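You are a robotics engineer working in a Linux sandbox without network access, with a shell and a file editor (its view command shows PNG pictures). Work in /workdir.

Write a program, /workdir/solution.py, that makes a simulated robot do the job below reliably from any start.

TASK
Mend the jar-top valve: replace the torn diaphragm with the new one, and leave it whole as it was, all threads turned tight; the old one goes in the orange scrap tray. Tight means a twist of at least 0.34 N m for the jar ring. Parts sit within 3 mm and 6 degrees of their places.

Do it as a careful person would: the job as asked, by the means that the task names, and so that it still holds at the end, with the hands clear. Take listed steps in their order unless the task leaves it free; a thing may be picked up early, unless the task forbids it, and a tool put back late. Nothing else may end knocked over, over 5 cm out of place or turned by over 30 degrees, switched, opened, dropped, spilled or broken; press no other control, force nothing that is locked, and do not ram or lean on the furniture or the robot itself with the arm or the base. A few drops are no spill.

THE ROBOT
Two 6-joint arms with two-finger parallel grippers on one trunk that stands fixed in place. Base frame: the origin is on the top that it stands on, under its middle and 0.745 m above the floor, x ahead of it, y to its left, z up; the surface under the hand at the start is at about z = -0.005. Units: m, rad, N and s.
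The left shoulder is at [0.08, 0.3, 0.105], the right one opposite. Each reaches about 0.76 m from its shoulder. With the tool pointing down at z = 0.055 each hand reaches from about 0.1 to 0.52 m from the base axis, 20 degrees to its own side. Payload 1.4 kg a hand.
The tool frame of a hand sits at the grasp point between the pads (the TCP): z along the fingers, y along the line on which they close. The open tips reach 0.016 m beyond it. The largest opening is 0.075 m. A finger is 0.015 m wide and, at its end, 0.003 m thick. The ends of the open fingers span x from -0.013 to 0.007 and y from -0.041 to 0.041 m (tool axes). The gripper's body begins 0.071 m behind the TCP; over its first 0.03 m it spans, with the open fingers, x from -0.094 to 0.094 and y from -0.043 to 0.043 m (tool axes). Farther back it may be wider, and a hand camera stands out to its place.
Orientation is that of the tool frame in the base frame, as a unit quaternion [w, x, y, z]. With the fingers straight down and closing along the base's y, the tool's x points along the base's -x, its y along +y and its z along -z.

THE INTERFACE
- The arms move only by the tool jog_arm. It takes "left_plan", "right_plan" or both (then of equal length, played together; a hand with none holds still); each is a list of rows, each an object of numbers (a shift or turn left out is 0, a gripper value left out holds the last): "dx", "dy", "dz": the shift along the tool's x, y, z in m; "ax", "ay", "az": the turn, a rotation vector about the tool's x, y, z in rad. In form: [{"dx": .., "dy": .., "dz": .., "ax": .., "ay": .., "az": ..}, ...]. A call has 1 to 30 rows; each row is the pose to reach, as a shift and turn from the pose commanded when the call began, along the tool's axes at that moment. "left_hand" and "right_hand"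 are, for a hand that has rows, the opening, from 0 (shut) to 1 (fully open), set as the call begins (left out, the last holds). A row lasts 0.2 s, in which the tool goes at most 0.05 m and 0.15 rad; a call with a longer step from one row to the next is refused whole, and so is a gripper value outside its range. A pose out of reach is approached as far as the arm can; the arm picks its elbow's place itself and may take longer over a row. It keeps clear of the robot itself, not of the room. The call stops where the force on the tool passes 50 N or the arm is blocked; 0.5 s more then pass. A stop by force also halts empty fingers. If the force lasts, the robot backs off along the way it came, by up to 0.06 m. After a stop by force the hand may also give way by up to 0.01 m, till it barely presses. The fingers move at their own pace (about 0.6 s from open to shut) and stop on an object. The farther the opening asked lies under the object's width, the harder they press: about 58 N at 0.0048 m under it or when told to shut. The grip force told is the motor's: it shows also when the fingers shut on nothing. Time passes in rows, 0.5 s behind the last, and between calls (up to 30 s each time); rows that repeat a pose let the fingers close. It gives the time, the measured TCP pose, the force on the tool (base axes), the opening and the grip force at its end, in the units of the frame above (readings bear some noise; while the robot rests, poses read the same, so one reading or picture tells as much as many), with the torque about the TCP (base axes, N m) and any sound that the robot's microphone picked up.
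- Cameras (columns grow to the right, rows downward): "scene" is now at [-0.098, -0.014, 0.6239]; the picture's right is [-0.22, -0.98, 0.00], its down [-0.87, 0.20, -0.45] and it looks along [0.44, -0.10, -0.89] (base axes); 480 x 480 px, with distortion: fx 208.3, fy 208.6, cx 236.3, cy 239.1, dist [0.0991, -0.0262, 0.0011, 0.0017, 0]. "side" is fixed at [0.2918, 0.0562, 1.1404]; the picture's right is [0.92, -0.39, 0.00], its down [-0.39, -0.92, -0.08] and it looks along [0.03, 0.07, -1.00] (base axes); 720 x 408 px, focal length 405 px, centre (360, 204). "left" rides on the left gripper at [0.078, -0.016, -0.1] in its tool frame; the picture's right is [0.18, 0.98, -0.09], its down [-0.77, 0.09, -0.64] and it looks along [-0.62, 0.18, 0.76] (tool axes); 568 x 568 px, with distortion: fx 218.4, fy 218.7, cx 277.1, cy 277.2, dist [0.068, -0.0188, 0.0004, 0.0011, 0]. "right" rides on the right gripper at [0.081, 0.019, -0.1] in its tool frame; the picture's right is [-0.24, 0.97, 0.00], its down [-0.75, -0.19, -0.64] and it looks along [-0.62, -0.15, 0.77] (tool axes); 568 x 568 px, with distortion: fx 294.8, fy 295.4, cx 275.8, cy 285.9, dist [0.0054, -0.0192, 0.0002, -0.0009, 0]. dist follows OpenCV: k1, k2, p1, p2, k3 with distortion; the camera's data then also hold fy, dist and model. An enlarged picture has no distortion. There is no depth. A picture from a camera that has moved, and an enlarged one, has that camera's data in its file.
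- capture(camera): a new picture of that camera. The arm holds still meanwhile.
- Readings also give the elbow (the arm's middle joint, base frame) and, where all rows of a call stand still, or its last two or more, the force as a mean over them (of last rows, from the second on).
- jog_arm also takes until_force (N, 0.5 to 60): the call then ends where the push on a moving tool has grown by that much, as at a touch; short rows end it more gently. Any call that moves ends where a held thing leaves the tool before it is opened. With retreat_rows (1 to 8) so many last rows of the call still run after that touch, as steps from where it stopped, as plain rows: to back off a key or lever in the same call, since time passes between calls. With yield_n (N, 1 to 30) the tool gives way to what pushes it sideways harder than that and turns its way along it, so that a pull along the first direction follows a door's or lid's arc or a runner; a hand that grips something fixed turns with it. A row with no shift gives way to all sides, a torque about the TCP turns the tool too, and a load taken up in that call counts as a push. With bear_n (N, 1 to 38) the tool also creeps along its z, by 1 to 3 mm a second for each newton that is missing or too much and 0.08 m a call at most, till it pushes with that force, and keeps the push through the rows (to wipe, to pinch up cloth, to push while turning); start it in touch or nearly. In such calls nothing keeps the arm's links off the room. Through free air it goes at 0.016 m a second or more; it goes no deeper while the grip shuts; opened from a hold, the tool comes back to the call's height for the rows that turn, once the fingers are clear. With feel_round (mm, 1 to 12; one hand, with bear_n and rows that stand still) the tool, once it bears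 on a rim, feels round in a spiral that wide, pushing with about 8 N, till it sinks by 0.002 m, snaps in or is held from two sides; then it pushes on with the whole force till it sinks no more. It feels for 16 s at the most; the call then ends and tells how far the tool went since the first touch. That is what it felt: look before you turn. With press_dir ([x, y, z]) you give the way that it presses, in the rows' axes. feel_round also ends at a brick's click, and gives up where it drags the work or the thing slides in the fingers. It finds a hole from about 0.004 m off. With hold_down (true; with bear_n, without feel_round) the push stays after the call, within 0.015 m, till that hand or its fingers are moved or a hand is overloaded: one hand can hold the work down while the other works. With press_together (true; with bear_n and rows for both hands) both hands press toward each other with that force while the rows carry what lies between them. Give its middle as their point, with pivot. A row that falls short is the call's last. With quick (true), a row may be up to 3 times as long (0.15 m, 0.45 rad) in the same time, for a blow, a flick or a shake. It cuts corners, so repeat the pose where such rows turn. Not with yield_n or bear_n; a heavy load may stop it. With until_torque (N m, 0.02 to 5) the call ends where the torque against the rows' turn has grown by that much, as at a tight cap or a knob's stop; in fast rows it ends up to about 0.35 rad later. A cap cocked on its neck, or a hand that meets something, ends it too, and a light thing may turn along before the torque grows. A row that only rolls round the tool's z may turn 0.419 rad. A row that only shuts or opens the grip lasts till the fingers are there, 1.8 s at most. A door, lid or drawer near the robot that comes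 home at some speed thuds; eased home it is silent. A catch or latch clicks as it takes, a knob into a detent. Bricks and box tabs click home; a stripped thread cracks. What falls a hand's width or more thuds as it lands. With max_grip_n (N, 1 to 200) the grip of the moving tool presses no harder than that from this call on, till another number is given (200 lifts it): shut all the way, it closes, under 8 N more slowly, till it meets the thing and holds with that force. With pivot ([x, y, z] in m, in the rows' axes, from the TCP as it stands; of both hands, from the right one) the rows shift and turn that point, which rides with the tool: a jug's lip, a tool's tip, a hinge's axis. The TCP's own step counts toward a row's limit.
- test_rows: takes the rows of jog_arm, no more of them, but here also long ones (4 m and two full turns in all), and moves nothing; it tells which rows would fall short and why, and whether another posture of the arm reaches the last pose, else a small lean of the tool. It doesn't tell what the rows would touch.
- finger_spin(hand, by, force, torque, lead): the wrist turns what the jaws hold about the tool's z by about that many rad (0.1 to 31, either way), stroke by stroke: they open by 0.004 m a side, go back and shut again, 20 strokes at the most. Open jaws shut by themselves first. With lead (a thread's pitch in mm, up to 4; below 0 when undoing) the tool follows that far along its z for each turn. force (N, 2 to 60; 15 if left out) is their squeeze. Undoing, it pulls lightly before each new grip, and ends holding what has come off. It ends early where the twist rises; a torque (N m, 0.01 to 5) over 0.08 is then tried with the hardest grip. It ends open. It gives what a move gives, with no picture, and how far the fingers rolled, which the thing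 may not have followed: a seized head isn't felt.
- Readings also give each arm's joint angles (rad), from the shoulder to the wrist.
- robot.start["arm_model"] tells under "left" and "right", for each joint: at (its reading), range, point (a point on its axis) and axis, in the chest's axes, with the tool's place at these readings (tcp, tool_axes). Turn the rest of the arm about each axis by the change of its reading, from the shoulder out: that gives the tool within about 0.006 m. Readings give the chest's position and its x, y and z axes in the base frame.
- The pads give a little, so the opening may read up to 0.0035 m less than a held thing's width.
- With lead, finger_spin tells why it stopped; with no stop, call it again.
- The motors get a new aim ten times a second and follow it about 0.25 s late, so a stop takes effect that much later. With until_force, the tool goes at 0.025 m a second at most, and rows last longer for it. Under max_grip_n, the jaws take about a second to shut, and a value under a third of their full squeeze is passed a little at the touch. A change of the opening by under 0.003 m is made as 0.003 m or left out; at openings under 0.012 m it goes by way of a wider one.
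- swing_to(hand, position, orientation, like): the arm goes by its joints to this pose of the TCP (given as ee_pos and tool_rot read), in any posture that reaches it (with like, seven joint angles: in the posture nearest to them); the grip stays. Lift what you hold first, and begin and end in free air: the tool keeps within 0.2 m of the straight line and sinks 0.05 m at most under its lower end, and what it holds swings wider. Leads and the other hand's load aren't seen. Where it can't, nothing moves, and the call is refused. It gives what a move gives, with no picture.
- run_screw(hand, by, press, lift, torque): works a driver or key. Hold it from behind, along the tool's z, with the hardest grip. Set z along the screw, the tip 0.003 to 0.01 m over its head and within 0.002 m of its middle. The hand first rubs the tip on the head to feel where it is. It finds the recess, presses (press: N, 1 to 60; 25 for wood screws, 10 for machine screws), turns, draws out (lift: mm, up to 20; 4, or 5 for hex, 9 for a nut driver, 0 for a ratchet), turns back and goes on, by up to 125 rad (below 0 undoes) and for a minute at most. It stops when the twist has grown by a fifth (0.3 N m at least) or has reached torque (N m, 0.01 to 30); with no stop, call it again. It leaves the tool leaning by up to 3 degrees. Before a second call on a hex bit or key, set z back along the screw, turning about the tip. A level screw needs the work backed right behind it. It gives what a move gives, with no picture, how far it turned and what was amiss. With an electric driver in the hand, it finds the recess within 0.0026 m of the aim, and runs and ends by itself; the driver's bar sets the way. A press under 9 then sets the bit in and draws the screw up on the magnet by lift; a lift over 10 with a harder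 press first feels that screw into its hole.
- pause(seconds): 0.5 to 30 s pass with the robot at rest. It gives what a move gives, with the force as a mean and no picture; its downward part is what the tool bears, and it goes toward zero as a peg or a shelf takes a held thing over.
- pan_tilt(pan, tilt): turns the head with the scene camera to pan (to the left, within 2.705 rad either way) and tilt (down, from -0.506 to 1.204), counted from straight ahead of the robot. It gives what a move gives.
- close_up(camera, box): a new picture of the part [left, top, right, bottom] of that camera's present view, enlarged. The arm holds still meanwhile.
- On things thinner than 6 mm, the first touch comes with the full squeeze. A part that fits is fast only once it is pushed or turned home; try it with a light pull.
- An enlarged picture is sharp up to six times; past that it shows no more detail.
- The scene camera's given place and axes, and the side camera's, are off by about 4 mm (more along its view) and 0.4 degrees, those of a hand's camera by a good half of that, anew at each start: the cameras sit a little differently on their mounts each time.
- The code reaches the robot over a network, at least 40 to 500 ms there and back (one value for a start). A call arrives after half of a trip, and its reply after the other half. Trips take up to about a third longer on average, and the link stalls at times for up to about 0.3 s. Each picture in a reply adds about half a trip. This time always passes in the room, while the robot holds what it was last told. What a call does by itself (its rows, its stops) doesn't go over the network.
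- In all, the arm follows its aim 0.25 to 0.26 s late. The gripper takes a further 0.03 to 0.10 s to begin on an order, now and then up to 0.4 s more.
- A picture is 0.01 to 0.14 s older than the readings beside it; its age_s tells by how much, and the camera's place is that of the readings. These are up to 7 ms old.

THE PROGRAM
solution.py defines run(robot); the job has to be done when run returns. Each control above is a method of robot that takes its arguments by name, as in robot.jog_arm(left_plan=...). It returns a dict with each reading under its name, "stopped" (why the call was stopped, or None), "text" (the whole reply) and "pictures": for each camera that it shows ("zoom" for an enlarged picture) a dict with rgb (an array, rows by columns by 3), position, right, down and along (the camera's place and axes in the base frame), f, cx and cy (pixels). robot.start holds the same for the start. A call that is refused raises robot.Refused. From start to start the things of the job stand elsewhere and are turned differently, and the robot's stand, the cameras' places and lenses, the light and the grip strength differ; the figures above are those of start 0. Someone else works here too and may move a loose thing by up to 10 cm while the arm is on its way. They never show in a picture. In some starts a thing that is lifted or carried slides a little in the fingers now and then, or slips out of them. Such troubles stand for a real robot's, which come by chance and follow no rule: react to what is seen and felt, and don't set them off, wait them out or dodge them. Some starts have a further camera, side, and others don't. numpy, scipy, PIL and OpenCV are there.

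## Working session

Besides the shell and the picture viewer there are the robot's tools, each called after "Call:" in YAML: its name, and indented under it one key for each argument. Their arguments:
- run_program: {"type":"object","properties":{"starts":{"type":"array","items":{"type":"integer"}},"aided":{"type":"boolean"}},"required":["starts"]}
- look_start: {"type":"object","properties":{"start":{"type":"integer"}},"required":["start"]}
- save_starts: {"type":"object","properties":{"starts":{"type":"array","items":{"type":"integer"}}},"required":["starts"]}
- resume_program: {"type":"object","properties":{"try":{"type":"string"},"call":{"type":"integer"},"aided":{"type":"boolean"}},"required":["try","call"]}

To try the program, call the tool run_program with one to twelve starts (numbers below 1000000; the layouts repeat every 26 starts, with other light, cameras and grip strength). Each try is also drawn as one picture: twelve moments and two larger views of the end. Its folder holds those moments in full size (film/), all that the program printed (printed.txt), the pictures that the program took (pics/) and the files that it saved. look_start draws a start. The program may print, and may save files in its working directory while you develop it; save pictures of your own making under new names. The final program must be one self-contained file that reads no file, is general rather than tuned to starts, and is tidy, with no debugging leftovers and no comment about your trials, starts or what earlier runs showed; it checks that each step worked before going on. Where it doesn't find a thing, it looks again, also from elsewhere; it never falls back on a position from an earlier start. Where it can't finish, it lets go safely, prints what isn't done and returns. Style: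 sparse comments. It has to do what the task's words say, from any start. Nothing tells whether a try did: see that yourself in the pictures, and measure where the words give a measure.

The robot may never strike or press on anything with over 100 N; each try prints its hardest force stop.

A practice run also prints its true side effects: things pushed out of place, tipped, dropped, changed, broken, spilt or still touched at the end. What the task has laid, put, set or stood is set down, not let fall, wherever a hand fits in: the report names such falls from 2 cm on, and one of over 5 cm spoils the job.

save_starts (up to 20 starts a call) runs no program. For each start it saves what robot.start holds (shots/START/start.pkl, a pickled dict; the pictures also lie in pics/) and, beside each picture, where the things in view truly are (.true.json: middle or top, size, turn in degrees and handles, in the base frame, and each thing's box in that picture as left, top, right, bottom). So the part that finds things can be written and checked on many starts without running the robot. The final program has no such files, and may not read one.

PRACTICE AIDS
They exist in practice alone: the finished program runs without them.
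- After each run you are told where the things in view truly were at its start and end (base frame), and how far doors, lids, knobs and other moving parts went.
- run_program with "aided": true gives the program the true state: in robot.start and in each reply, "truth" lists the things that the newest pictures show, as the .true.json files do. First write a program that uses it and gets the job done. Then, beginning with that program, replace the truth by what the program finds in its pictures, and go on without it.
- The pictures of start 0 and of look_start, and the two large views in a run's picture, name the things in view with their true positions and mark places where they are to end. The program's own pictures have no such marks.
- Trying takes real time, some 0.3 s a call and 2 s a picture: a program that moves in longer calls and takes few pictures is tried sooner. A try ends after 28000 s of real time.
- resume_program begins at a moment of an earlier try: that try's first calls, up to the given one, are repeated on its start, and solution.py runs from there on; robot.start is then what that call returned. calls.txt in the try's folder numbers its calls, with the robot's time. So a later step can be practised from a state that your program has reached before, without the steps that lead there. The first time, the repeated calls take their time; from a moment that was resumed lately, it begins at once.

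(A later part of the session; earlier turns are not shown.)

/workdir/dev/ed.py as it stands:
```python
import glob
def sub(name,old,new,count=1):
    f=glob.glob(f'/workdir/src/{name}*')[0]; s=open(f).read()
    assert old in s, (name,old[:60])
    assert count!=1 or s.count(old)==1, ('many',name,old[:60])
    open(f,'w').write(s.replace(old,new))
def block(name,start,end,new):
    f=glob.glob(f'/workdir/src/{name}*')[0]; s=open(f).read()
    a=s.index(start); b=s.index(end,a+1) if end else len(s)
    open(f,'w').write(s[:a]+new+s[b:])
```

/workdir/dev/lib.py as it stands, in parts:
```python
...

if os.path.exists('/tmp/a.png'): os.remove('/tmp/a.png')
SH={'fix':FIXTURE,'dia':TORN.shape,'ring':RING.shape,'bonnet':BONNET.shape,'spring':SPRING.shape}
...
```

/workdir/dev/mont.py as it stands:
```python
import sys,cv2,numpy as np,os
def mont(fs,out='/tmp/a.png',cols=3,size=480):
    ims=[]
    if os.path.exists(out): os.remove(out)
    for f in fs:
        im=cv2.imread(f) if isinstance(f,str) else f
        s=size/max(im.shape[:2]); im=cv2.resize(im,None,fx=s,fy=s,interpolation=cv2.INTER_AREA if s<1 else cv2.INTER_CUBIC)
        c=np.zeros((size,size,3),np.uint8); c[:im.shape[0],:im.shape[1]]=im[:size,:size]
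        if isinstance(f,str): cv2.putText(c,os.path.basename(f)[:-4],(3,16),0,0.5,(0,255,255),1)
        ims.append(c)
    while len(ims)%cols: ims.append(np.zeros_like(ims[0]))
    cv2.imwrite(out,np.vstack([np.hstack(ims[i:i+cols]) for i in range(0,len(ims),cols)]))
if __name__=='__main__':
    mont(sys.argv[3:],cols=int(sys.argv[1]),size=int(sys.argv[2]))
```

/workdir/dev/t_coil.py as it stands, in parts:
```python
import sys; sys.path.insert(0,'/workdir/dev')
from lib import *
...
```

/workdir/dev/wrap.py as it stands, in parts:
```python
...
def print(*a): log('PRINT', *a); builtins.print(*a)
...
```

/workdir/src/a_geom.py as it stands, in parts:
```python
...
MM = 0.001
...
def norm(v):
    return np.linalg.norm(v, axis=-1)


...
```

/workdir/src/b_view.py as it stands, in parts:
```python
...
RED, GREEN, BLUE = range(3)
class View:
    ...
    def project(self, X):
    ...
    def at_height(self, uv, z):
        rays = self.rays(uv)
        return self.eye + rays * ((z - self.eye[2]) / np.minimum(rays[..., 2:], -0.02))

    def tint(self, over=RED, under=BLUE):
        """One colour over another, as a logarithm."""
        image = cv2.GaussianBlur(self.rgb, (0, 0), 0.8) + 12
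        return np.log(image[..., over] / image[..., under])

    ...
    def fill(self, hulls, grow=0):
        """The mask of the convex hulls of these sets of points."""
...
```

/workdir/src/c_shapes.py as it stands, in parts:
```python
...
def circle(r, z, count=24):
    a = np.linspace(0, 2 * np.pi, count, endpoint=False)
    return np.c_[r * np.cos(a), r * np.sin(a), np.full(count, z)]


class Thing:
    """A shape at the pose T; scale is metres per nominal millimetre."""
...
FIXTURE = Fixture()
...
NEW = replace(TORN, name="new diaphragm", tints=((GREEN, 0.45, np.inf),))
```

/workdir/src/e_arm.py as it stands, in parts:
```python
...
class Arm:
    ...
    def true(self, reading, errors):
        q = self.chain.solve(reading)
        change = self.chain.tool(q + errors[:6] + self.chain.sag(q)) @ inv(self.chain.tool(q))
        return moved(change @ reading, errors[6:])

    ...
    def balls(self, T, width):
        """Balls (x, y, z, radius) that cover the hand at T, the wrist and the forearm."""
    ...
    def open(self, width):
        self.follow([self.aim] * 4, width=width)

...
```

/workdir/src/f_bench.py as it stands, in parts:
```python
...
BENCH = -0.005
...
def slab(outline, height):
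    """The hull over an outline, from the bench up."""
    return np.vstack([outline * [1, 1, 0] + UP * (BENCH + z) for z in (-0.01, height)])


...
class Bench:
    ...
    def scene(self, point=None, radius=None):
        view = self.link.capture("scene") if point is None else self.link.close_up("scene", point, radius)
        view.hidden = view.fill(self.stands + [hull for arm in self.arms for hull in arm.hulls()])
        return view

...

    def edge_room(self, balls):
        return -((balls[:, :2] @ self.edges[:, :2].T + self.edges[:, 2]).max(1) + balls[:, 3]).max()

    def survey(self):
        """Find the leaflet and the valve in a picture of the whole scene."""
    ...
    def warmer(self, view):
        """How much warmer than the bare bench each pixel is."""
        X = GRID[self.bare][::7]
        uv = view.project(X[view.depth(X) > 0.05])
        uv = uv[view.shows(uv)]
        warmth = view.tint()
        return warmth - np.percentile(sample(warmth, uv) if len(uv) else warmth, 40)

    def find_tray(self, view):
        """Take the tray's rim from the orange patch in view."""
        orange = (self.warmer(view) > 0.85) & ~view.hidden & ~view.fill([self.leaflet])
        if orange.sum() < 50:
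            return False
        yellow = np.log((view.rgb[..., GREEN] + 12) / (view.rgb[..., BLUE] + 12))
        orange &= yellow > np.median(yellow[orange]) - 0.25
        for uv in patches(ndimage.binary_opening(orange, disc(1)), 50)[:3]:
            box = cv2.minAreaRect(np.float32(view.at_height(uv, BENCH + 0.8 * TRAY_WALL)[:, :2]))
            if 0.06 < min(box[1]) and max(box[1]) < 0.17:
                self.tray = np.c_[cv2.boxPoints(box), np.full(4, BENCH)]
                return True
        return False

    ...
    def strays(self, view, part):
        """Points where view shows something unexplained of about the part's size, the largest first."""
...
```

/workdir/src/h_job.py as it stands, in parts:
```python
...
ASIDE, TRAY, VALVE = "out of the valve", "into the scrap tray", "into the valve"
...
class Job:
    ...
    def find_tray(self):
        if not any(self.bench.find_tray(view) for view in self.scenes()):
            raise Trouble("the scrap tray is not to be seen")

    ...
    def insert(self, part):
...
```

```bash
cd /workdir && cat src/e_arm.py src/g_plan.py; ls shots | tr '\n' ' '; ls runs | tr '\n' ' '; ls shots/39 shots/39/pics; cat shots/39/pics/*scene*.true.json | head -80
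```

```text
# ---------------------------------------------------------------- the arms

# A finger's edge as its camera sees it, with y counted from the pad.
FINGER = MM * np.array([[-53.7, 0, -55], [-19.2, 0, -0.9], [-4.4, 0, 15.8], [6.6, 0, 15.7], [6.6, 2.85, 15.7],
                        [6.5, 6, -2], [9, 19.8, -48]])
FINGER_ROOT = MM * rectangle(-75, 10, 0, 26, -62)
PALM = MM * np.vstack([rectangle(-94, 14, -50, 50, z) for z in (-60, -100)])
PAD = MM * np.array([0.0, 0.0, 9.0])
# Balls (x, y, z, radius) that stand for a finger and for the rest of the hand.
FINGER_BALLS = MM * np.array([[5, 1.5, 14.3, 2], [-3, 1.5, 14.3, 2], [4, 3, -2, 4], [-16, 3, -2, 4], [1, 7, -25, 9],
                              [-29, 7, -25, 9], [-2, 11, -53, 16], [-42, 11, -53, 16], [-81, 11, -61, 17]])
HAND_BALLS = MM * np.array([[x, y, -90, 26] for x in (-10, -45, -75) for y in (-25, 25)]
                           + [[-44, 0, -135, 36], [-44, 0, -175, 40]])
# The give of each joint, in rad per metre of the hand's lever about it.
SAG = np.array([0, 0.039, 0.02, 0.08, 0, 0])
BIAS_LIMIT = np.array([0.012] * 3 + [0.08] * 3)
OPEN = 0.075
FELL_SHORT = "an arm fell short"


def angle_about(axis, a, b):
    return np.arctan2(np.linalg.det([axis, a, b]), a @ b - (a @ axis) * (b @ axis))


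class Chain:
    """An arm's kinematics: a turntable, three parallel hinges and two wrist axes that cross."""

    def __init__(self, model, chest):
        used = norm(np.array(model["axis"])) > 0.5
        self.axes = unit(np.array(model["axis"])[used]) @ chest[:3, :3].T
        self.points = apply(chest, np.array(model["point"])[used])
        self.limits = np.array(model["range"])[used] - np.array(model["at"])[used, None]
        self.home = chest @ pose(Rotation.from_matrix(np.array(model["tool_axes"]).T).as_matrix(), model["tcp"])
        self.wrist = self.points[5] + self.axes[5] * ((self.points[4] - self.points[5]) @ self.axes[5])

    def joint(self, i, angle):
        R = rexp(self.axes[i] * angle)
        return pose(R, self.points[i] - R @ self.points[i])

    def links(self, q):
        links = [np.eye(4)]
        for i, angle in enumerate(q):
            links.append(links[-1] @ self.joint(i, angle))
        return links[1:]

    def tool(self, q):
        return self.links(q)[-1] @ self.home

    def solve(self, T):
        a, p = self.axes, self.points
        M = T @ inv(self.home)
        turn = angle_about(a[0], self.wrist - p[0], apply(M, self.wrist) - p[0])
        M = self.joint(0, -turn) @ M
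        pitch = angle_about(a[1], a[5], M[:3, :3] @ a[5])
        hinges = rexp(a[1] * pitch)
        R = hinges.T @ M[:3, :3]
        yaw = angle_about(a[4], a[5], R @ a[5])
        roll = angle_about(a[5], a[4], rexp(-a[4] * yaw) @ R @ a[4])
        reach = apply(M, self.wrist) + hinges @ (p[3] - self.wrist) - p[1]
        upper, fore = p[2] - p[1], p[3] - p[2]
        bend = (reach @ reach - upper @ upper - fore @ fore) / (2 * norm(upper) * norm(fore))
        elbow = np.arccos(np.clip(bend, -1, 1)) - angle_about(a[1], upper, fore)
        shoulder = angle_about(a[1], upper + rexp(a[1] * elbow) @ fore, reach)
        return np.array([turn, shoulder, elbow, wrap(pitch - shoulder - elbow), yaw, roll])

    def room(self, q):
        """How far the joints are from their limits, and the elbow from being stretched out."""
        return min((q - self.limits[:, 0] - [0, 0, 0.25, 0, 0, 0]).min(), (self.limits[:, 1] - q).min())

    def sag(self, q):
        links = self.links(q)
        hand = apply(links[-1] @ self.home, HAND_BALLS[:, :3].mean(0))
        return SAG * [np.linalg.det([L[:3, :3] @ a, hand - apply(L, p), -UP])
                      for L, a, p in zip(links, self.axes, self.points)]


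class Link:
    """The robot's calls and its newest readings."""

    def __init__(self, robot):
        self.robot, self.now = robot, dict(robot.start)
        self.lenses = {name: View(picture) for name, picture in robot.start["pictures"].items()}

    def call(self, name, **arguments):
        try:
            reply = getattr(self.robot, name)(**arguments)
        except self.robot.Refused as refusal:
            raise Trouble(f"{name} was refused: {refusal}") from None
        self.now.update(reply)
        return reply

    def capture(self, camera):
        picture = self.call("capture", camera=camera)["pictures"][camera]
        self.lenses[camera] = View(picture)
        return View(picture)

    def close_up(self, camera, point, radius):
        lens = self.lenses[camera]
        half = lens.f[0] * radius * norm(point - lens.eye) / max(lens.depth(point), 0.03) ** 2
        half = int(np.clip(half, lens.width / 13, lens.width / 2 - 1))
        u, v = np.clip(lens.project(point), half, [lens.width - half, lens.height - half])
        box = [int(u) - half, int(v) - half, int(u) + half, int(v) + half]
        return View(self.call("close_up", camera=camera, box=box)["pictures"]["zoom"])


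class Arm:
    """One arm, moved in true poses: its readings are corrected by joint offsets and a shift."""

    def __init__(self, link, side):
        self.link, self.side = link, side
        chest = pose(np.array(link.now["chest axes"]).T, link.now["chest position"])
        self.chain = Chain(link.now["arm_model"][side], chest)
        self.base = self.chain.points[0] * [1, 1, 0]
        self.mount = inv(self.reading) @ link.lenses[side].T
        self.errors, self.calibrated = np.zeros(9), False
        self.resync()

    def read(self, name):
        return self.link.now[f"{self.side}_{name}"]

    @property
    def reading(self):
        w, x, y, z = self.read("tool_rot")
        return pose(Rotation.from_quat([x, y, z, w]).as_matrix(), self.read("ee_pos"))

    @property
    def tool(self):
        return self.true(self.reading, self.errors)

    @property
    def eye(self):
        return apply(self.tool, self.mount[:3, 3])

    @property
    def width(self):
        return self.read("grip_width")

    def true(self, reading, errors):
        q = self.chain.solve(reading)
        change = self.chain.tool(q + errors[:6] + self.chain.sag(q)) @ inv(self.chain.tool(q))
        return moved(change @ reading, errors[6:])

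    def correct(self, errors):
        self.aim, self.errors = self.true(self.as_read(self.aim), errors), errors

    def joints(self, T):
        q = self.chain.solve(moved(T, -self.errors[6:]))
        return q, q - self.errors[:6] - self.chain.sag(q - self.errors[:6])

    def as_read(self, T):
        true, read = self.joints(T)
        return self.chain.tool(read) @ inv(self.chain.tool(true)) @ moved(T, -self.errors[6:])

    def reaches(self, T, margin=0.02):
        return self.chain.room(self.chain.solve(moved(T, -self.errors[6:])) - self.errors[:6]) > margin

    def azimuth(self, point):
        return np.arctan2(point[1] - self.base[1], point[0] - self.base[0])

    def eased(self, T, pivot=PAD, most=0.5):
        """T, leaning outward about a point of the tool by as little as the arm needs to get there."""
        point = apply(T, pivot)
        axis = unit(np.cross(point - self.base, UP))
        for angle in np.arange(0, most, 0.03):
            leaning = about(point, axis * angle) @ T
            if self.reaches(leaning):
                return leaning
        return T

    def balls(self, T, width):
        """Balls (x, y, z, radius) that cover the hand at T, the wrist and the forearm."""
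        fingers = [(FINGER_BALLS + [0, width / 2, 0, 0]) * [1, side, 1, 1] for side in (-1, 1)]
        balls = np.vstack([*fingers, HAND_BALLS, np.r_[self.mount[:3, 3], 0.024]])
        balls[:, :3] = apply(T, balls[:, :3])
        links = self.chain.links(self.chain.solve(moved(T, -self.errors[6:])))
        elbow, hinge, motor = (apply(links[i], self.chain.points[i]) + self.errors[6:] for i in (2, 3, 4))
        arm = np.vstack([np.linspace(elbow, hinge, 4), motor])
        return np.vstack([balls, np.c_[arm, np.full(len(arm), 0.05)]])

    def own_room(self, balls):
        """How far the hand is from where the robot would stop it short of its own shoulder and upper arm."""
        shoulder = self.base + rz(self.azimuth(balls[-1])) @ [0.02, 0, 0.105]
        spine = np.vstack([np.linspace(self.base, shoulder, 6), np.linspace(shoulder, balls[-5, :3], 12)])
        return (norm(balls[:-5, None, :3] - spine) - balls[:-5, 3:]).min() - 0.048

    def hulls(self, T=None):
        """The hulls of the hand, the forearm and the upper arm, as they stand or with the tool at T."""
        balls = self.balls(self.tool if T is None else T, self.width)
        groups = balls[:-5], balls[-5:], np.vstack([balls[-5], np.r_[self.chain.points[1], 0.05]])
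        spokes = np.vstack([circle(1, 0, 8), UP, -UP])
        return [(group[:, None, :3] + group[:, None, 3:] * spokes).reshape(-1, 3) for group in groups]

    def fingers(self, tool):
        """The hulls of what the camera sees of its own hand."""
        finger = np.vstack([FINGER, FINGER_ROOT]) + [0, self.width / 2, 0]
        return [apply(tool, X) for X in (finger, finger * [1, -1, 1], PALM)]

    def resync(self):
        """After a stop, the robot commands the pose that it read; the hand then hangs a little lower."""
        reading = self.reading
        self.bias = np.r_[0, 0, 0, 0.022 * unit(np.cross(reading[:3, 3] - self.base, UP))]
        self.command, self.aim = moved(reading, self.bias[:3], self.bias[3:]), self.tool

    def follow(self, poses, width=None, **options):
        """Play one row for each pose. Tells why the robot stopped early, if it did."""
        poses = [T for A, B in zip([self.aim] + poses, poses) for T in between(A, B, 0.035, 0.135)]
        for first in range(0, len(poses), 30):
            some = poses[first:first + 30]
            commands = [moved(self.as_read(T), self.bias[:3], self.bias[3:]) for T in some]
            rows = [dict(zip(("dx", "dy", "dz", "ax", "ay", "az"), map(float, np.r_[S[:3, 3], rlog(S[:3, :3])])))
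                    for S in inv(self.command) @ commands]
            if width is not None:
                options[f"{self.side}_hand"] = float(np.clip(width / OPEN, 0, 1))
            reply = self.link.call("jog_arm", **{f"{self.side}_plan": rows}, **options)
            self.command, self.aim = commands[-1], some[-1]
            if reply["stopped"] or "out of reach" in reply["text"]:
                self.resync()
            if reply["stopped"] or norm(gap(self.aim, some[-1])[0]) > 0.02:
                return reply["stopped"] or FELL_SHORT
        return None

    def go(self, poses, **options):
        """Follow poses to their end; where the robot will not go on, come back the same way."""
        way = [self.aim] + poses
        stopped = self.follow(poses, **options)
        if stopped == FELL_SHORT:
            reached = np.argmin([norm(gap(self.aim, T)[0]) for T in way])
            self.follow(way[:max(reached, 1)][::-1])
        if stopped:
            raise Trouble(stopped)

    def move(self, goal, step=0.008, turn=0.08, **options):
        self.go(between(self.aim, goal, step, turn), **options)

    def settle(self, goal, within=0.0005, step=0.008, **options):
        """Move to goal through free air, and make up for what the soft joints fall short by."""
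        self.move(goal, step, **options)
        for _ in range(4):
            shift, turn = gap(self.tool, goal)
            if norm(shift * [1, 1, 0.3]) < within and norm(turn) < 20 * within:
                break
            self.bias = np.clip(self.bias + np.r_[shift * [1, 1, 0.6], 0.7 * turn], -BIAS_LIMIT, BIAS_LIMIT)
            self.move(goal)

    def grip(self, force):
        self.go([self.aim] * 6, width=0, max_grip_n=force)

    def open(self, width):
        self.follow([self.aim] * 4, width=width)

    def look(self, point=None, radius=None):
        """A picture, enlarged round point if that is given; its mask hidden covers the hand."""
        tool = self.tool
        self.link.lenses[self.side].T = tool @ self.mount
        view = self.link.capture(self.side) if point is None else self.link.close_up(self.side, point, radius)
        view.T = tool @ self.mount
        view.hidden = view.fill(self.fingers(tool), 2 + view.f[0] / 300)
        return view

    def find_mount(self):
        """Tell from the fingers' edges where the camera really sits on the hand."""
        view, tool = self.look(apply(self.tool, PAD), 0.056), self.tool
        view.hidden[:] = False
        edge = np.vstack([np.linspace(a, b, 22)[1:-1] for a, b in zip(FINGER, FINGER[1:])]) + [0, self.width / 2, 0]
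        way = np.repeat(unit(np.diff(FINGER, axis=0)), 20, 0)
        edge, way = (np.vstack([X, X * [1, -1, 1]]) for X in (edge, way))
        shift, found = fit_edges(view, lambda x, _: (apply(tool, edge + x), way @ tool[:3, :3].T, True),
                                 np.zeros(3), [0.0025] * 3, (30, 15, 8, 4, 3))
        if found > 0.3:
            self.mount = moved(self.mount, -shift)
        return found > 0.3


# ---------------------------------------------------------------- choosing poses and ways

HEADINGS = np.radians(np.arange(0, 360, 15))
PITCHES = (0, -0.2, 0.2, -0.4, 0.4, -0.6, 0.6, -0.75, 0.75)
# The room left under a load, which may slide down in the fingers.
SLIDE = 0.016
# The robot keeps clear of its mast by the poses that it reads, not by the true ones.
KEEP_OUT = Obstacles(mast(0.055, 0.034))


def pointing(point, R, floor):
    """The tool's pose with these axes that has the middle of the pads at point, or as low as the floor lets it."""
    T = pose(R, point - R @ PAD)
    return moved(T, UP * max(floor + 0.002 - apply(T, FINGER[2:4])[:, 2].min(), 0))


class Planner:
    """Judges poses of one arm, opened to width, among obstacles. load is a thing in the tool's frame."""

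    def __init__(self, bench, arm, width, but=(), load=None, ahead=False):
        self.bench, self.arm, self.width, self.obstacles = bench, arm, width, bench.obstacles(arm, but, ahead)
        self.load = np.zeros((0, 3)) if load is None else np.vstack(load.hulls())[::2]

    def room(self, T):
        """How far hand and load keep from the obstacles, and from the bench."""
        own = self.arm.balls(T, self.width)
        load = np.c_[apply(T, self.load), np.zeros(len(self.load))]
        balls = np.vstack([own, load, load - [0, 0, SLIDE, 0]])
        room = min(self.obstacles.room(balls), self.arm.own_room(own), self.bench.edge_room(own) + 0.01)
        if norm(T[:2, 3]) < 0.25:
            read = self.arm.as_read(T)
            room = min(room, KEEP_OUT.room(self.arm.balls(read, self.width)))
        return room, (balls[:, 2] - balls[:, 3]).min() - BENCH

    def cost(self, T, least_room=0.0):
        """Low for an easy posture with room round it, infinite where the hand cannot come down to T."""
        above = moved(T, 0.012 * UP)
        if not (self.arm.reaches(T, 0.03) and self.arm.reaches(above, 0.03)):
            return np.inf
        room, height = self.room(T)
        room = min(room, self.room(moved(T, 0.04 * UP))[0])
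        if room < least_room or height < 0:
            return np.inf
        q = self.arm.joints(above)[1]
        strains = [0.03 - room, 0.2 - self.arm.chain.room(q), norm((T[:3, 3] - self.arm.base)[:2]) - 0.42]
        return 0.3 * q[5] ** 2 + np.maximum(strains, 0) @ [60, 6, 40]

    def ranked(self, poses, extra=lambda T: 0):
        costs = [(self.cost(T) + extra(T), T) for T in poses]
        return sorted((pair for pair in costs if np.isfinite(pair[0])), key=lambda pair: pair[0])

    def polar(self, T):
        azimuth = self.arm.azimuth(T[:3, 3])
        return np.r_[norm((T[:3, 3] - self.arm.base)[:2]), azimuth, rlog(rz(-azimuth) @ T[:3, :3] @ DOWN)]

    def unpolar(self, c, z):
        return pose(rz(c[1]) @ rexp(c[2:]) @ DOWN, self.arm.base + rz(c[1]) @ [c[0], 0, z])

    def lowest(self, c, floor, margin):
        """The lowest height at which the hand can pass with these polar coordinates."""
        z = floor - self.room(self.unpolar(c, 0))[1]
        while z < 0.24:
            T = self.arm.eased(self.unpolar(c, z))
            room = self.room(T)[0]
            if room > margin:
                return z if self.arm.reaches(T, 0) else np.inf
            z += max(margin - room, 0.008)
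        return np.inf

    def route(self, goal, floor):
        """Poses from the arm's aim to goal that keep floor above the bench and rise over what is in the way."""
        start = self.arm.aim
        a, b = self.polar(start), self.polar(goal)
        detours = [np.r_[radius, p[1], q[2:]] for radius in (a[0], b[0], 0.165) for p in (a, b) for q in (a, b)]
        for margin, via in product((0.008, 0.0, -0.008), [(a + b) / 2] + detours):
            legs = [np.linspace(p, q, int(norm((q - p) * [60, 22, 8, 8, 8])) + 2) for p, q in ((a, via), (via, b))]
            way = np.vstack([legs[0][:-1], legs[1]])
            heights = []
            for c in way:
                heights.append(self.lowest(c, floor, margin))
                if heights[-1] == np.inf:
                    break
            else:
                heights[0], heights[-1] = max(heights[0], start[2, 3]), max(heights[-1], goal[2, 3])
                apart = abs(np.subtract.outer(*[np.arange(len(way))] * 2))
                heights = (heights - 0.015 * np.maximum(apart - 2, 0)).max(1)
                corners = [start] + [self.unpolar(c, z) for c, z in zip(way, heights)] + [goal]
                poses = []
                for i, (A, B) in enumerate(zip(corners, corners[1:])):
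                    poses += between(A, B, 0.02, 0.13) + [B] * 2 * (i in (0, len(way) - 1))
                return [self.arm.eased(T) for T in poses]
        raise Trouble(f"there is no free way for the {self.arm.side} arm")


0 1 10 11 12 13 14 15 16 17 18 19 2 20 2000 2001 2002 2003 2004 2005 2006 2007 2008 2009 2010 2011 2012 2013 2014 2015 2016 2017 2018 2019 21 22 23 24 25 26 27 28 29 3 30 31 32 33 34 35 36 37 38 39 4 5 6 7 8 9 003_start0 004_start0 005_start0 006_start0 007_start0 008_start0 009_start1 009_start11 009_start14 009_start18 009_start2 009_start20 009_start25 009_start30 009_start31 009_start4 009_start7 009_start8 010_start0 011_start1 012_start1 013_start1 014_start1 015_start1 015_start4 016_start1 016_start4 017_start0 017_start4 018_start0 018_start2 018_start3 018_start4 019_start0 019_start2 019_start3 019_start4 020_start10 020_start11 020_start2 020_start5 020_start6 020_start7 020_start8 020_start9 021_start9 022_start12 022_start13 022_start14 022_start15 022_start16 022_start17 022_start18 022_start19 022_start20 022_start21 022_start22 022_start23 023_start12 023_start13 023_start15 023_start16 023_start17 023_start19 023_start21 023_start22 024_start0 024_start1 024_start14 024_start18 024_start20 024_start23 024_start24 024_start3 024_start4 024_start9 025_start52 025_start53 025_start55 025_start56 025_start61 025_start62 025_start63 025_start66 025_start70 025_start72 025_start75 025_start76 026_start54 026_start57 026_start58 026_start59 026_start60 026_start64 026_start65 026_start67 026_start68 026_start69 026_start71 026_start98 027_start0 027_start12 027_start13 027_start21 027_start22 027_start23 027_start24 027_start25 027_start4 027_start7 028_start104 028_start1313 028_start2345 028_start31337 028_start40404 028_start5150 028_start600613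 028_start73 028_start74 028_start77 028_start777 028_start91234 029_start2345 029_start74 029_start91234 030_start1001 030_start1002 030_start1003 030_start1004 030_start1005 030_start1006 030_start1007 030_start1008 030_start1009 030_start2345 030_start74 030_start91234 031_start1 031_start10 031_start11 031_start14 031_start2 031_start3 031_start5 031_start6 031_start8 031_start9 032_start11 032_start15 032_start16 032_start17 032_start18 032_start19 032_start20 032_start5 033_start11 034_start11 035_start26 035_start27 035_start28 035_start29 035_start31 035_start32 035_start34 035_start35 035_start36 035_start39 shots/39:
pics
start.pkl

shots/39/pics:
000_left.json
000_left.png
000_left.true.json
000_right.json
000_right.png
000_right.true.json
000_scene.json
000_scene.png
000_scene.true.json
000_side.json
000_side.png
000_side.true.json
{"time_s": 0.0, "things": [{"name": "new diaphragm", "centre": [0.243, -0.093, 0.003], "size": [0.044, 0.044, 0.023], "yaw": 30.0, "tilt": 0, "foot_top_z": [-0.009, 0.015], "box": [226, 276, 238, 287]}, {"name": "valve bonnet", "centre": [0.256, 0.09, 0.075], "size": [0.045, 0.045, 0.055], "yaw": -105.0, "tilt": 0, "foot_top_z": [0.048, 0.103], "box": [169, 280, 183, 294]}, {"name": "jar ring", "centre": [0.256, 0.09, 0.053], "size": [0.06, 0.06, 0.02], "yaw": -64.0, "tilt": 0, "foot_top_z": [0.042, 0.063], "box": [167, 282, 188, 300]}, {"name": "orange scrap tray", "top": [0.194, -0.218, -0.005], "size": [0.11, 0.087], "yaw": -100.0}, {"name": "scrap tray", "centre": [0.194, -0.218, 0.005], "size": [0.116, 0.093, 0.028], "yaw": -100.0, "tilt": 0, "foot_top_z": [-0.009, 0.019], "box": [250, 266, 286, 295]}, {"name": "leaflet", "centre": [0.56, 0.053, 0.123], "size": [0.417, 0.191, 0.263], "yaw": -114.0, "tilt": 0, "foot_top_z": [-0.009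, 0.254], "box": [101, 176, 227, 254]}]}
```

```bash
cd /workdir/dev && cat > /tmp/t1.py <<'E'
import sys; sys.path.insert(0,'/workdir/dev')
from lib import *
fs=sorted(glob.glob('/workdir/shots/*/pics/000_scene.png'),key=lambda f:int(f.split('/')[3]))
fs=[f for f in fs if int(f.split('/')[3])>=26]
ims=[]
for f in fs[:35]:
    im=cv2.resize(cv2.imread(f),(280,280),interpolation=cv2.INTER_AREA); cv2.putText(im,f.split('/')[3],(3,18),0,0.6,(0,255,0),1); ims.append(im)
while len(ims)%7: ims.append(ims[0]*0)
cv2.imwrite('/tmp/a.png',np.vstack([np.hstack(ims[i:i+7]) for i in range(0,len(ims),7)]))
E
python3 /tmp/t1.py
```

```text
(no output)
```

View /tmp/a.png

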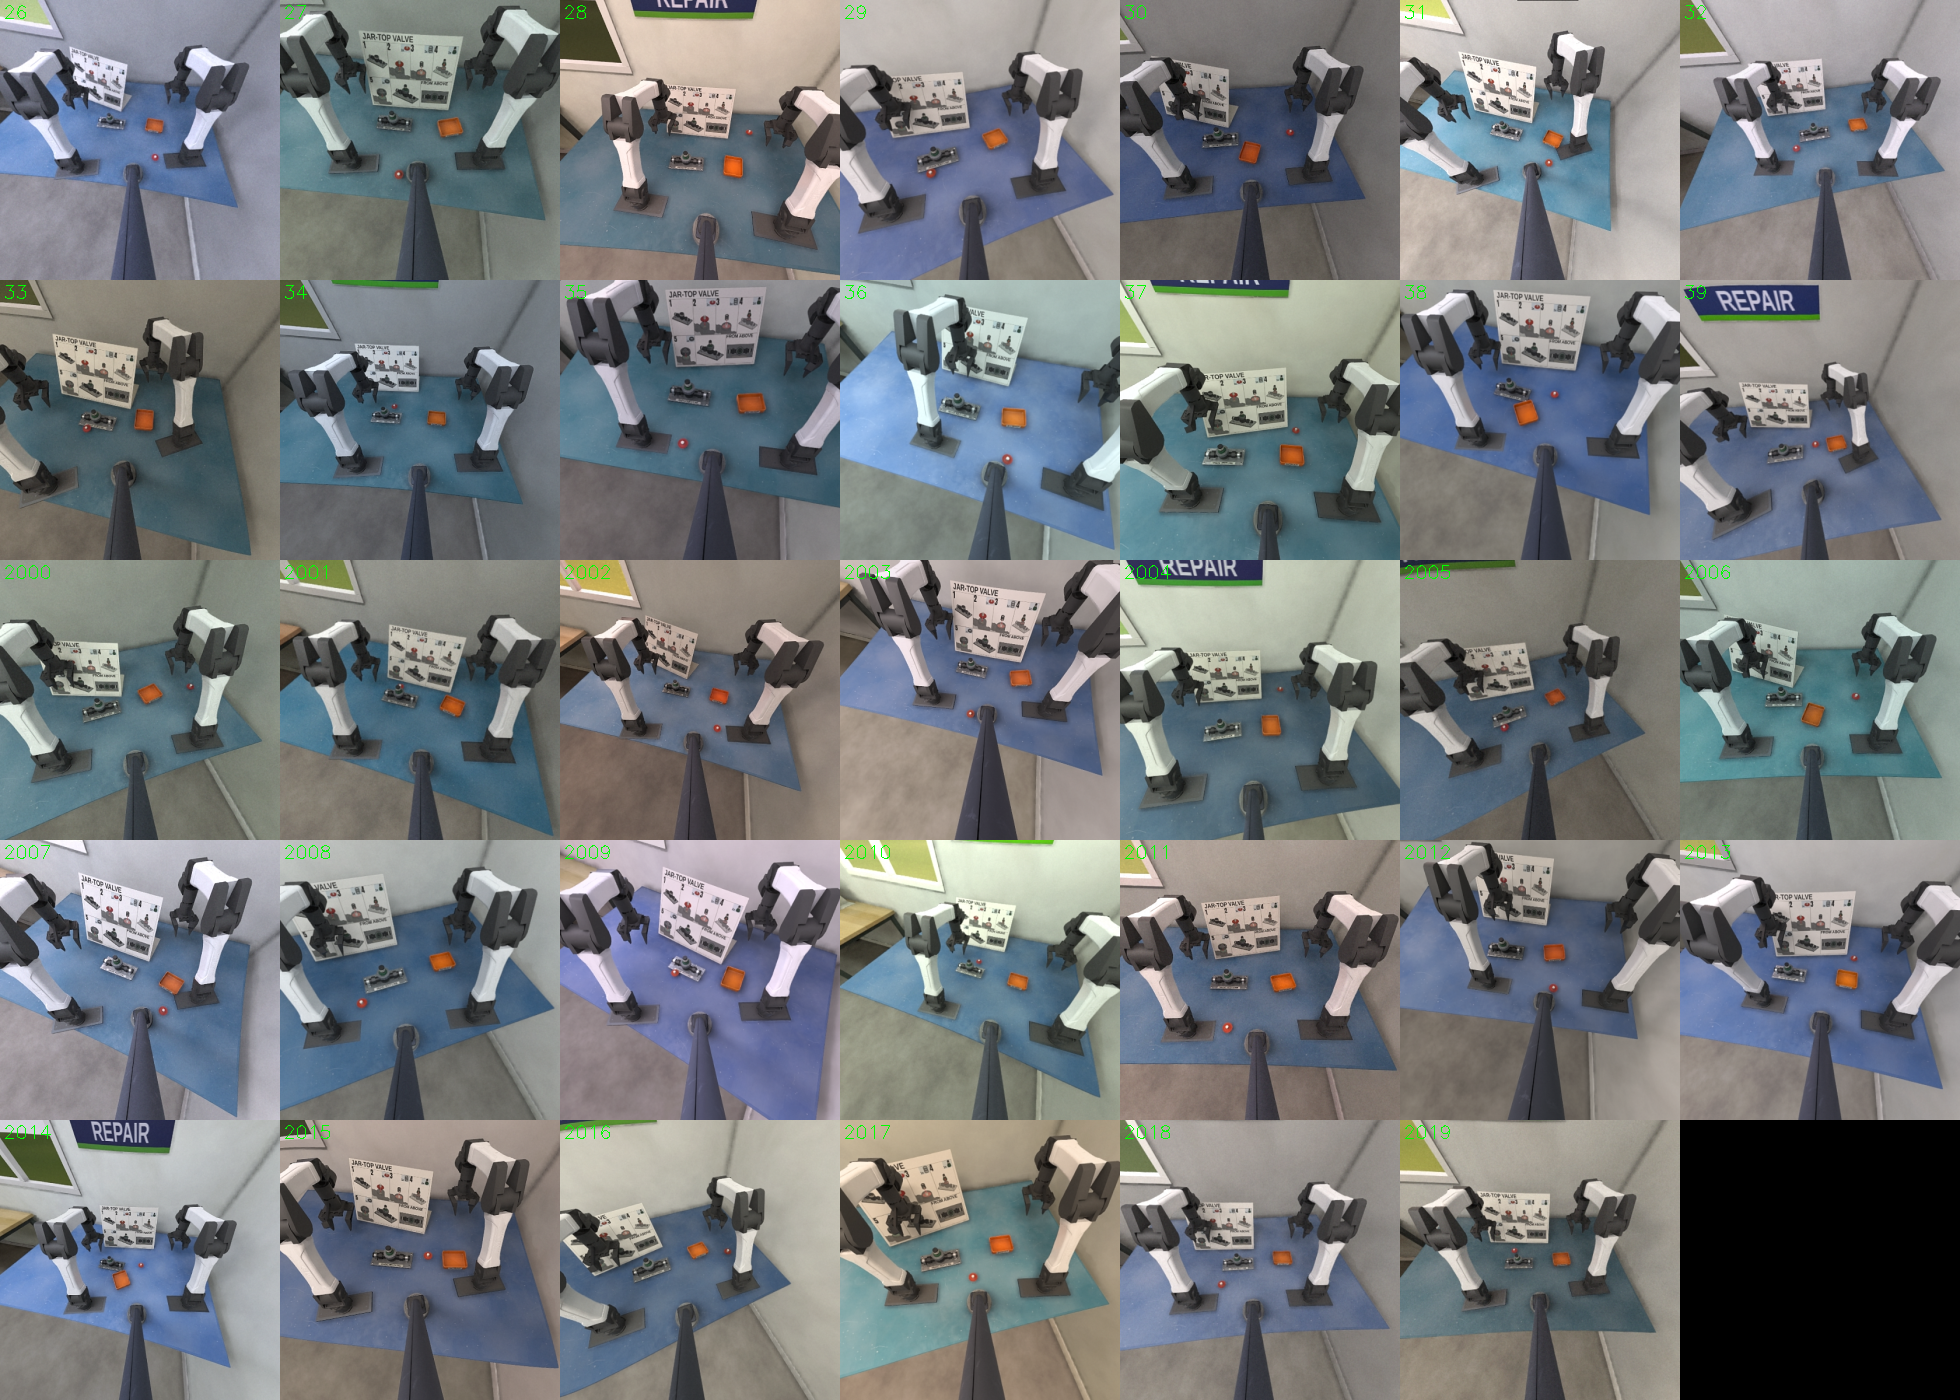

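```bash
cd /workdir/dev && python3 - <<'E'
from ed import *
sub('f','''        """Take the tray's rim from the orange patch in view."""
        orange = (self.warmer(view) > 0.85) & ~view.hidden & ~view.fill([self.leaflet])
        if orange.sum() < 50:
''','''        """Take the tray's rim from the orange patch that view shows on the bench."""
        X = view.at_height(np.dstack(np.meshgrid(range(view.width), range(view.height))), BENCH)
        orange = (self.warmer(view) > 0.85) & (view.tint(RED, GREEN) > 0.1) & (self.overhang(X) < 0.03)
        orange &= ~view.hidden & ~view.fill([self.leaflet])
        if orange.sum() < 50:
''')
sub('f','''    def edge_room(self, balls):
        return -((balls[:, :2] @ self.edges[:, :2].T + self.edges[:, 2]).max(1) + balls[:, 3]).max()
''','''    def overhang(self, X):
        return (X[..., :2] @ self.edges[:, :2].T + self.edges[:, 2]).max(-1)

    def edge_room(self, balls):
        return -(self.overhang(balls) + balls[:, 3]).max()
''')
E
cat > t_start.py <<'E'
from lib import *
class Fake:
    class Refused(Exception): pass
    def __init__(s,st): s.start=st
    def capture(s,camera): return {'pictures':{camera:s.start['pictures'][camera]}}
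ns=sorted(int(x) for x in os.listdir('/workdir/shots'))
if len(sys.argv)>1: ns=[n for n in ns if int(sys.argv[1])<=n<=int(sys.argv[2])]
for n in ns:
    st=pickle.load(open(f'/workdir/shots/{n}/start.pkl','rb'))
    tr={t['name']:t for t in json.load(open(f'/workdir/shots/{n}/pics/000_scene.true.json'))['things']}
    j=Job(Fake(st)); b=j.bench
    cands=[]
    b.find_valve=lambda T: cands.append(T) and False
    b.survey()
    ring=np.array(tr['jar ring']['centre'])
    d=[norm((T[:3,3]-ring)[:2]) for T in cands]; k=int(np.argmin(d))
    T=cands[k].copy(); T[:2,3]=ring[:2]
    b.valve=Thing(FIXTURE,T,MM)
    v=b.scene(); t0=time.time(); ok=b.find_tray(v); dt=time.time()-t0
    s=f'{n:5d} f{v.f[0]:.0f} valve#{k} {d[k]*1e3:3.0f}mm '
    if ok:
        t=tr['scrap tray']; sz=sorted([norm(b.tray[0]-b.tray[1]),norm(b.tray[1]-b.tray[2])])[::-1]
        m=v.fill([slab(b.tray,0.02)])&(b.warmer(v)>0.85)
        s+=f'tray {(b.tray.mean(0)-t["centre"])[:2]*1e3} size {(np.array(sz)-t["size"][:2])*1e3} RG {np.percentile(v.tint(RED,GREEN)[m],[2,50])} warm {np.median(b.warmer(v)[m]):.2f}'
        pts=list(b.strays(v,NEW))
        if 'new diaphragm' in tr: s+=f' new {[int(norm((p-tr["new diaphragm"]["centre"])[:2])*1e3) for p in pts]}'
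        else: s+=f' new hidden {len(pts)}'
    else: s+='NO TRAY'
    if 'leaflet' in tr:
        L=b.leaflet; s+=f' leaf {norm((L[[0,1,3,4]].mean(0)-tr["leaflet"]["centre"])[:2])*1e3:.0f}'
    print(s,flush=True)
E
python3 t_start.py
```

```text
    0 f208 valve#0   9mm tray [ 0.47 -3.68] size [-5.12  2.13] RG [0.32 0.63] warm 2.04 new [2] leaf 41
    1 f174 valve#0   2mm tray [-4.18 -0.83] size [-1.47 -1.29] RG [0.32 0.53] warm 1.52 new [6] leaf 35
    2 f200 valve#0   3mm tray [-5.37 -2.2 ] size [ 1.89 -6.3 ] RG [0.44 0.69] warm 2.06 new [5, 319] leaf 28
    3 f237 valve#0  11mm tray [-1.68 11.4 ] size [-2.98 -0.95] RG [0.28 0.66] warm 2.07 new [5] leaf 28
    4 f190 valve#0  12mm tray [5.54 1.92] size [-1.24 -6.53] RG [0.47 0.74] warm 1.93 new [3, 274] leaf 27
    5 f182 valve#0   7mm tray [-5.44  3.67] size [-6.16 -0.81] RG [0.29 0.54] warm 1.76 new [6] leaf 38
    6 f208 valve#0   2mm tray [-3.14  4.02] size [-3.04  0.73] RG [0.32 0.58] warm 1.76 new [1] leaf 38
    7 f218 valve#0  13mm tray [ 2.38 -2.34] size [ 6.47 -4.18] RG [0.37 0.61] warm 1.57 new [4] leaf 25
    8 f205 valve#0  23mm tray [8.97 7.28] size [-10.79  -0.59] RG [0.34 0.69] warm 1.94 new [10, 356] leaf 30
    9 f186 valve#0   5mm tray [-1.96 -0.82] size [-1.14  1.95] RG [0.39 0.64] warm 1.58 new [1] leaf 27
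   10 f190 valve#0   5mm tray [-2.45 -1.63] size [-4.34  0.88] RG [0.27 0.51] warm 1.68 new [4] leaf 31
   11 f209 valve#0   9mm tray [-5.17 -2.08] size [-2.03  5.82] RG [0.32 0.65] warm 1.67 new [8] leaf 37
   12 f236 valve#0  18mm tray [ 5.91 -2.75] size [ 3.24 -4.74] RG [0.41 0.56] warm 1.72 new [3] leaf 26
   13 f223 valve#0   6mm tray [-3.55  1.45] size [-4.61  0.85] RG [0.32 0.57] warm 1.61 new [6] leaf 33
   14 f234 valve#0   7mm tray [-3.9   1.96] size [-4.17  3.1 ] RG [0.35 0.64] warm 1.94 new [6] leaf 24
   15 f204 valve#0   7mm tray [-8.79  2.92] size [-6.04  1.73] RG [0.29 0.53] warm 1.76 new [6] leaf 40
   16 f228 valve#0   6mm tray [-6.61  0.07] size [0.75 2.11] RG [0.35 0.57] warm 1.59 new [5] leaf 26
   17 f247 valve#0   2mm tray [-2.18  0.54] size [-1.97  1.65] RG [0.29 0.52] warm 1.64 new [11] leaf 38
   18 f215 valve#0   5mm tray [-3.63  5.33] size [ 6.64 -0.76] RG [0.47 0.8 ] warm 1.83 new [9] leaf 28
   19 f214 valve#0   9mm tray [ 7.34 -1.37] size [-0.73  2.9 ] RG [0.34 0.56] warm 1.58 new [3] leaf 16
   20 f202 valve#0  11mm tray [1.58 0.65] size [-4.9   5.94] RG [0.29 0.64] warm 1.71 new [3] leaf 30
   21 f223 valve#0  16mm tray [8.59 7.33] size [-3.86  3.34] RG [0.26 0.61] warm 1.78 new [8] leaf 25
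   22 f184 valve#0   9mm tray [-3.45  2.81] size [-6.43  0.65] RG [0.26 0.54] warm 1.90 new [3] leaf 33
   23 f220 valve#0   9mm tray [-2.29 -2.28] size [-4.94  4.01] RG [0.35 0.57] warm 1.61 new [4] leaf 37
   24 f221 valve#0   9mm tray [ 8.31 -4.88] size [ 0.37 -0.47] RG [0.32 0.52] warm 1.61 new [6] leaf 10
   25 f222 valve#0  10mm tray [ 0.68 -1.17] size [-3.97  7.04] RG [0.39 0.64] warm 1.70 new [12] leaf 22
   26 f181 valve#0   6mm tray [-6.03 -4.44] size [-4.01  5.9 ] RG [0.34 0.58] warm 1.52 new [3] leaf 42
   27 f218 valve#0   4mm tray [-5.87 -2.  ] size [1.69 2.45] RG [0.34 0.55] warm 1.48 new [5] leaf 33
   28 f226 valve#0   6mm tray [-4.6  -5.26] size [ 2.79 -6.67] RG [0.48 0.79] warm 2.08 new [16, 284] leaf 29
   29 f228 valve#0   7mm tray [ 1.85 -2.67] size [0.89 2.33] RG [0.39 0.6 ] warm 1.67 new [1] leaf 23
   30 f205 valve#0  10mm tray [-2.88  5.07] size [ 3.12 -3.35] RG [0.47 0.76] warm 1.85 new [4] leaf 43
   31 f175 valve#0   8mm tray [0.04 1.85] size [-6.05 -4.14] RG [0.31 0.63] warm 1.81 new [2] leaf 38
   32 f178 valve#0  15mm tray [  0.41 -14.31] size [-0.38  0.94] RG [0.35 0.59] warm 1.66 new [13] leaf 35
   33 f223 valve#0  14mm tray [ 2.25 -0.31] size [ 6.95 -3.51] RG [0.43 0.67] warm 1.59 new [3] leaf 27
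   34 f194 valve#0  10mm tray [-8.61  2.67] size [-7.73  2.05] RG [0.28 0.55] warm 1.70 new [11] leaf 40
   35 f255 valve#0  19mm tray [11.62 -7.47] size [3.82 8.  ] RG [0.39 0.67] warm 1.70 new [8] leaf 13
   36 f240 valve#0   5mm tray [-4.86 -0.09] size [-3.21  3.4 ] RG [0.27 0.47] warm 1.61 new [4] leaf 30
   37 f240 valve#0   9mm tray [-8.47 -0.04] size [-5.4   1.23] RG [0.33 0.68] warm 1.91 new [13] leaf 41
   38 f233 valve#0   9mm tray [-0.13 -4.22] size [ 3.39 -4.82] RG [0.44 0.68] warm 2.03 new [5] leaf 33
   39 f185 valve#0   6mm tray [-6.82 -1.95] size [-7.16 -3.13] RG [0.41 0.64] warm 1.66 new [10] leaf 35
 2000 f225 valve#0   1mm tray [-4.56 -6.41] size [1.11 2.84] RG [0.36 0.62] warm 1.61 new [7] leaf 18
 2001 f221 valve#0  15mm tray [ 8.02 -5.54] size [-4.76  5.44] RG [0.29 0.68] warm 2.05 new [20] leaf 15
 2002 f183 valve#0   9mm tray [ 1.26 -1.37] size [-5.68  7.12] RG [0.52 0.86] warm 1.69 new [5] leaf 48
 2003 f191 valve#0  11mm tray [-2.86  4.21] size [0.99 2.13] RG [0.43 0.64] warm 1.54 new [4] leaf 34
 2004 f228 valve#0   9mm tray [-0.15 -3.9 ] size [ 2.95 -3.31] RG [0.35 0.57] warm 1.62 new [6] leaf 20
 2005 f184 valve#0  15mm tray [-3.1   6.53] size [0.67 1.72] RG [0.41 0.67] warm 1.55 new [9] leaf 34
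 2006 f216 valve#0   3mm tray [-4.4  -1.52] size [ 0.69 -5.19] RG [0.25 0.53] warm 1.66 new [10] leaf 34
 2007 f205 valve#0  17mm tray [2.28 7.54] size [-2.96  5.26] RG [0.36 0.57] warm 1.40 new [6] leaf 39
 2008 f241 valve#0   2mm tray [-3.44  0.64] size [-1.52 -0.13] RG [0.3  0.66] warm 2.18 new [4] leaf 36
 2009 f230 valve#0   9mm tray [-1.74  0.03] size [ 3.34 -6.46] RG [0.46 0.62] warm 1.68 new [4] leaf 30
 2010 f185 valve#0   8mm tray [ 0.09 -7.82] size [-5.09  3.96] RG [0.27 0.56] warm 1.76 new [5] leaf 31
 2011 f229 valve#0   5mm tray [ 0.4  -5.15] size [-1.2  1.6] RG [0.4  0.73] warm 2.08 new [4] leaf 27
 2012 f207 valve#0   8mm tray [ 1.06 -1.88] size [-3.16  4.48] RG [0.42 0.72] warm 1.68 new [0] leaf 22
 2013 f209 valve#0   8mm tray [-3.76 -4.55] size [-5.37  0.02] RG [0.32 0.6 ] warm 2.07 new [8] leaf 37
 2014 f166 valve#0  15mm tray [4.29 0.32] size [ 5.67 -4.8 ] RG [0.36 0.59] warm 1.63 new [3] leaf 28
 2015 f233 valve#0  10mm tray [ 2.13 -4.98] size [-0.81  2.93] RG [0.41 0.66] warm 1.66 new [4] leaf 20
 2016 f201 valve#0   4mm tray [-1.65 -3.69] size [-4.11  1.77] RG [0.35 0.6 ] warm 1.74 new [7] leaf 19
 2017 f235 valve#0   7mm tray [-10.8    1.32] size [-6.71  0.37] RG [0.41 0.73] warm 1.86 new [7] leaf 51
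 2018 f190 valve#0   7mm tray [ 2.54 -0.63] size [-3.68 -2.78] RG [0.36 0.59] warm 1.51 new [3] leaf 19
 2019 f175 valve#0   6mm tray [ 1.56 -5.14] size [-1.56  2.14] RG [0.4  0.63] warm 1.48 new [7] leaf 31
```

```bash
cd /workdir/dev && cat > /tmp/t2.py <<'E'
import sys; sys.path.insert(0,'/workdir/dev')
from lib import *
class Fake:
    class Refused(Exception): pass
    def __init__(s,st): s.start=st
    def capture(s,camera): return {'pictures':{camera:s.start['pictures'][camera]}}
ims=[]
for n in (2,4,8,28):
    st=pickle.load(open(f'/workdir/shots/{n}/start.pkl','rb'))
    tr={t['name']:t for t in json.load(open(f'/workdir/shots/{n}/pics/000_scene.true.json'))['things']}
    j=Job(Fake(st)); b=j.bench
    cands=[]
    b.find_valve=lambda T: cands.append(T) and False
    b.survey()
    T=cands[0].copy(); T[:2,3]=tr['jar ring']['centre'][:2]
    b.valve=Thing(FIXTURE,T,MM)
    v=b.scene(); b.find_tray(v)
    im=v.rgb[:,:,::-1].astype(np.uint8).copy()
    for p in b.strays(v,NEW): cv2.circle(im,tuple(int(x) for x in v.project(p)),14,(0,255,255),1)
    ims.append(im)
cv2.imwrite('/tmp/a.png',np.vstack([np.hstack(ims[:2]),np.hstack(ims[2:])]))
E
python3 /tmp/t2.py
```

```text
(no output)
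```

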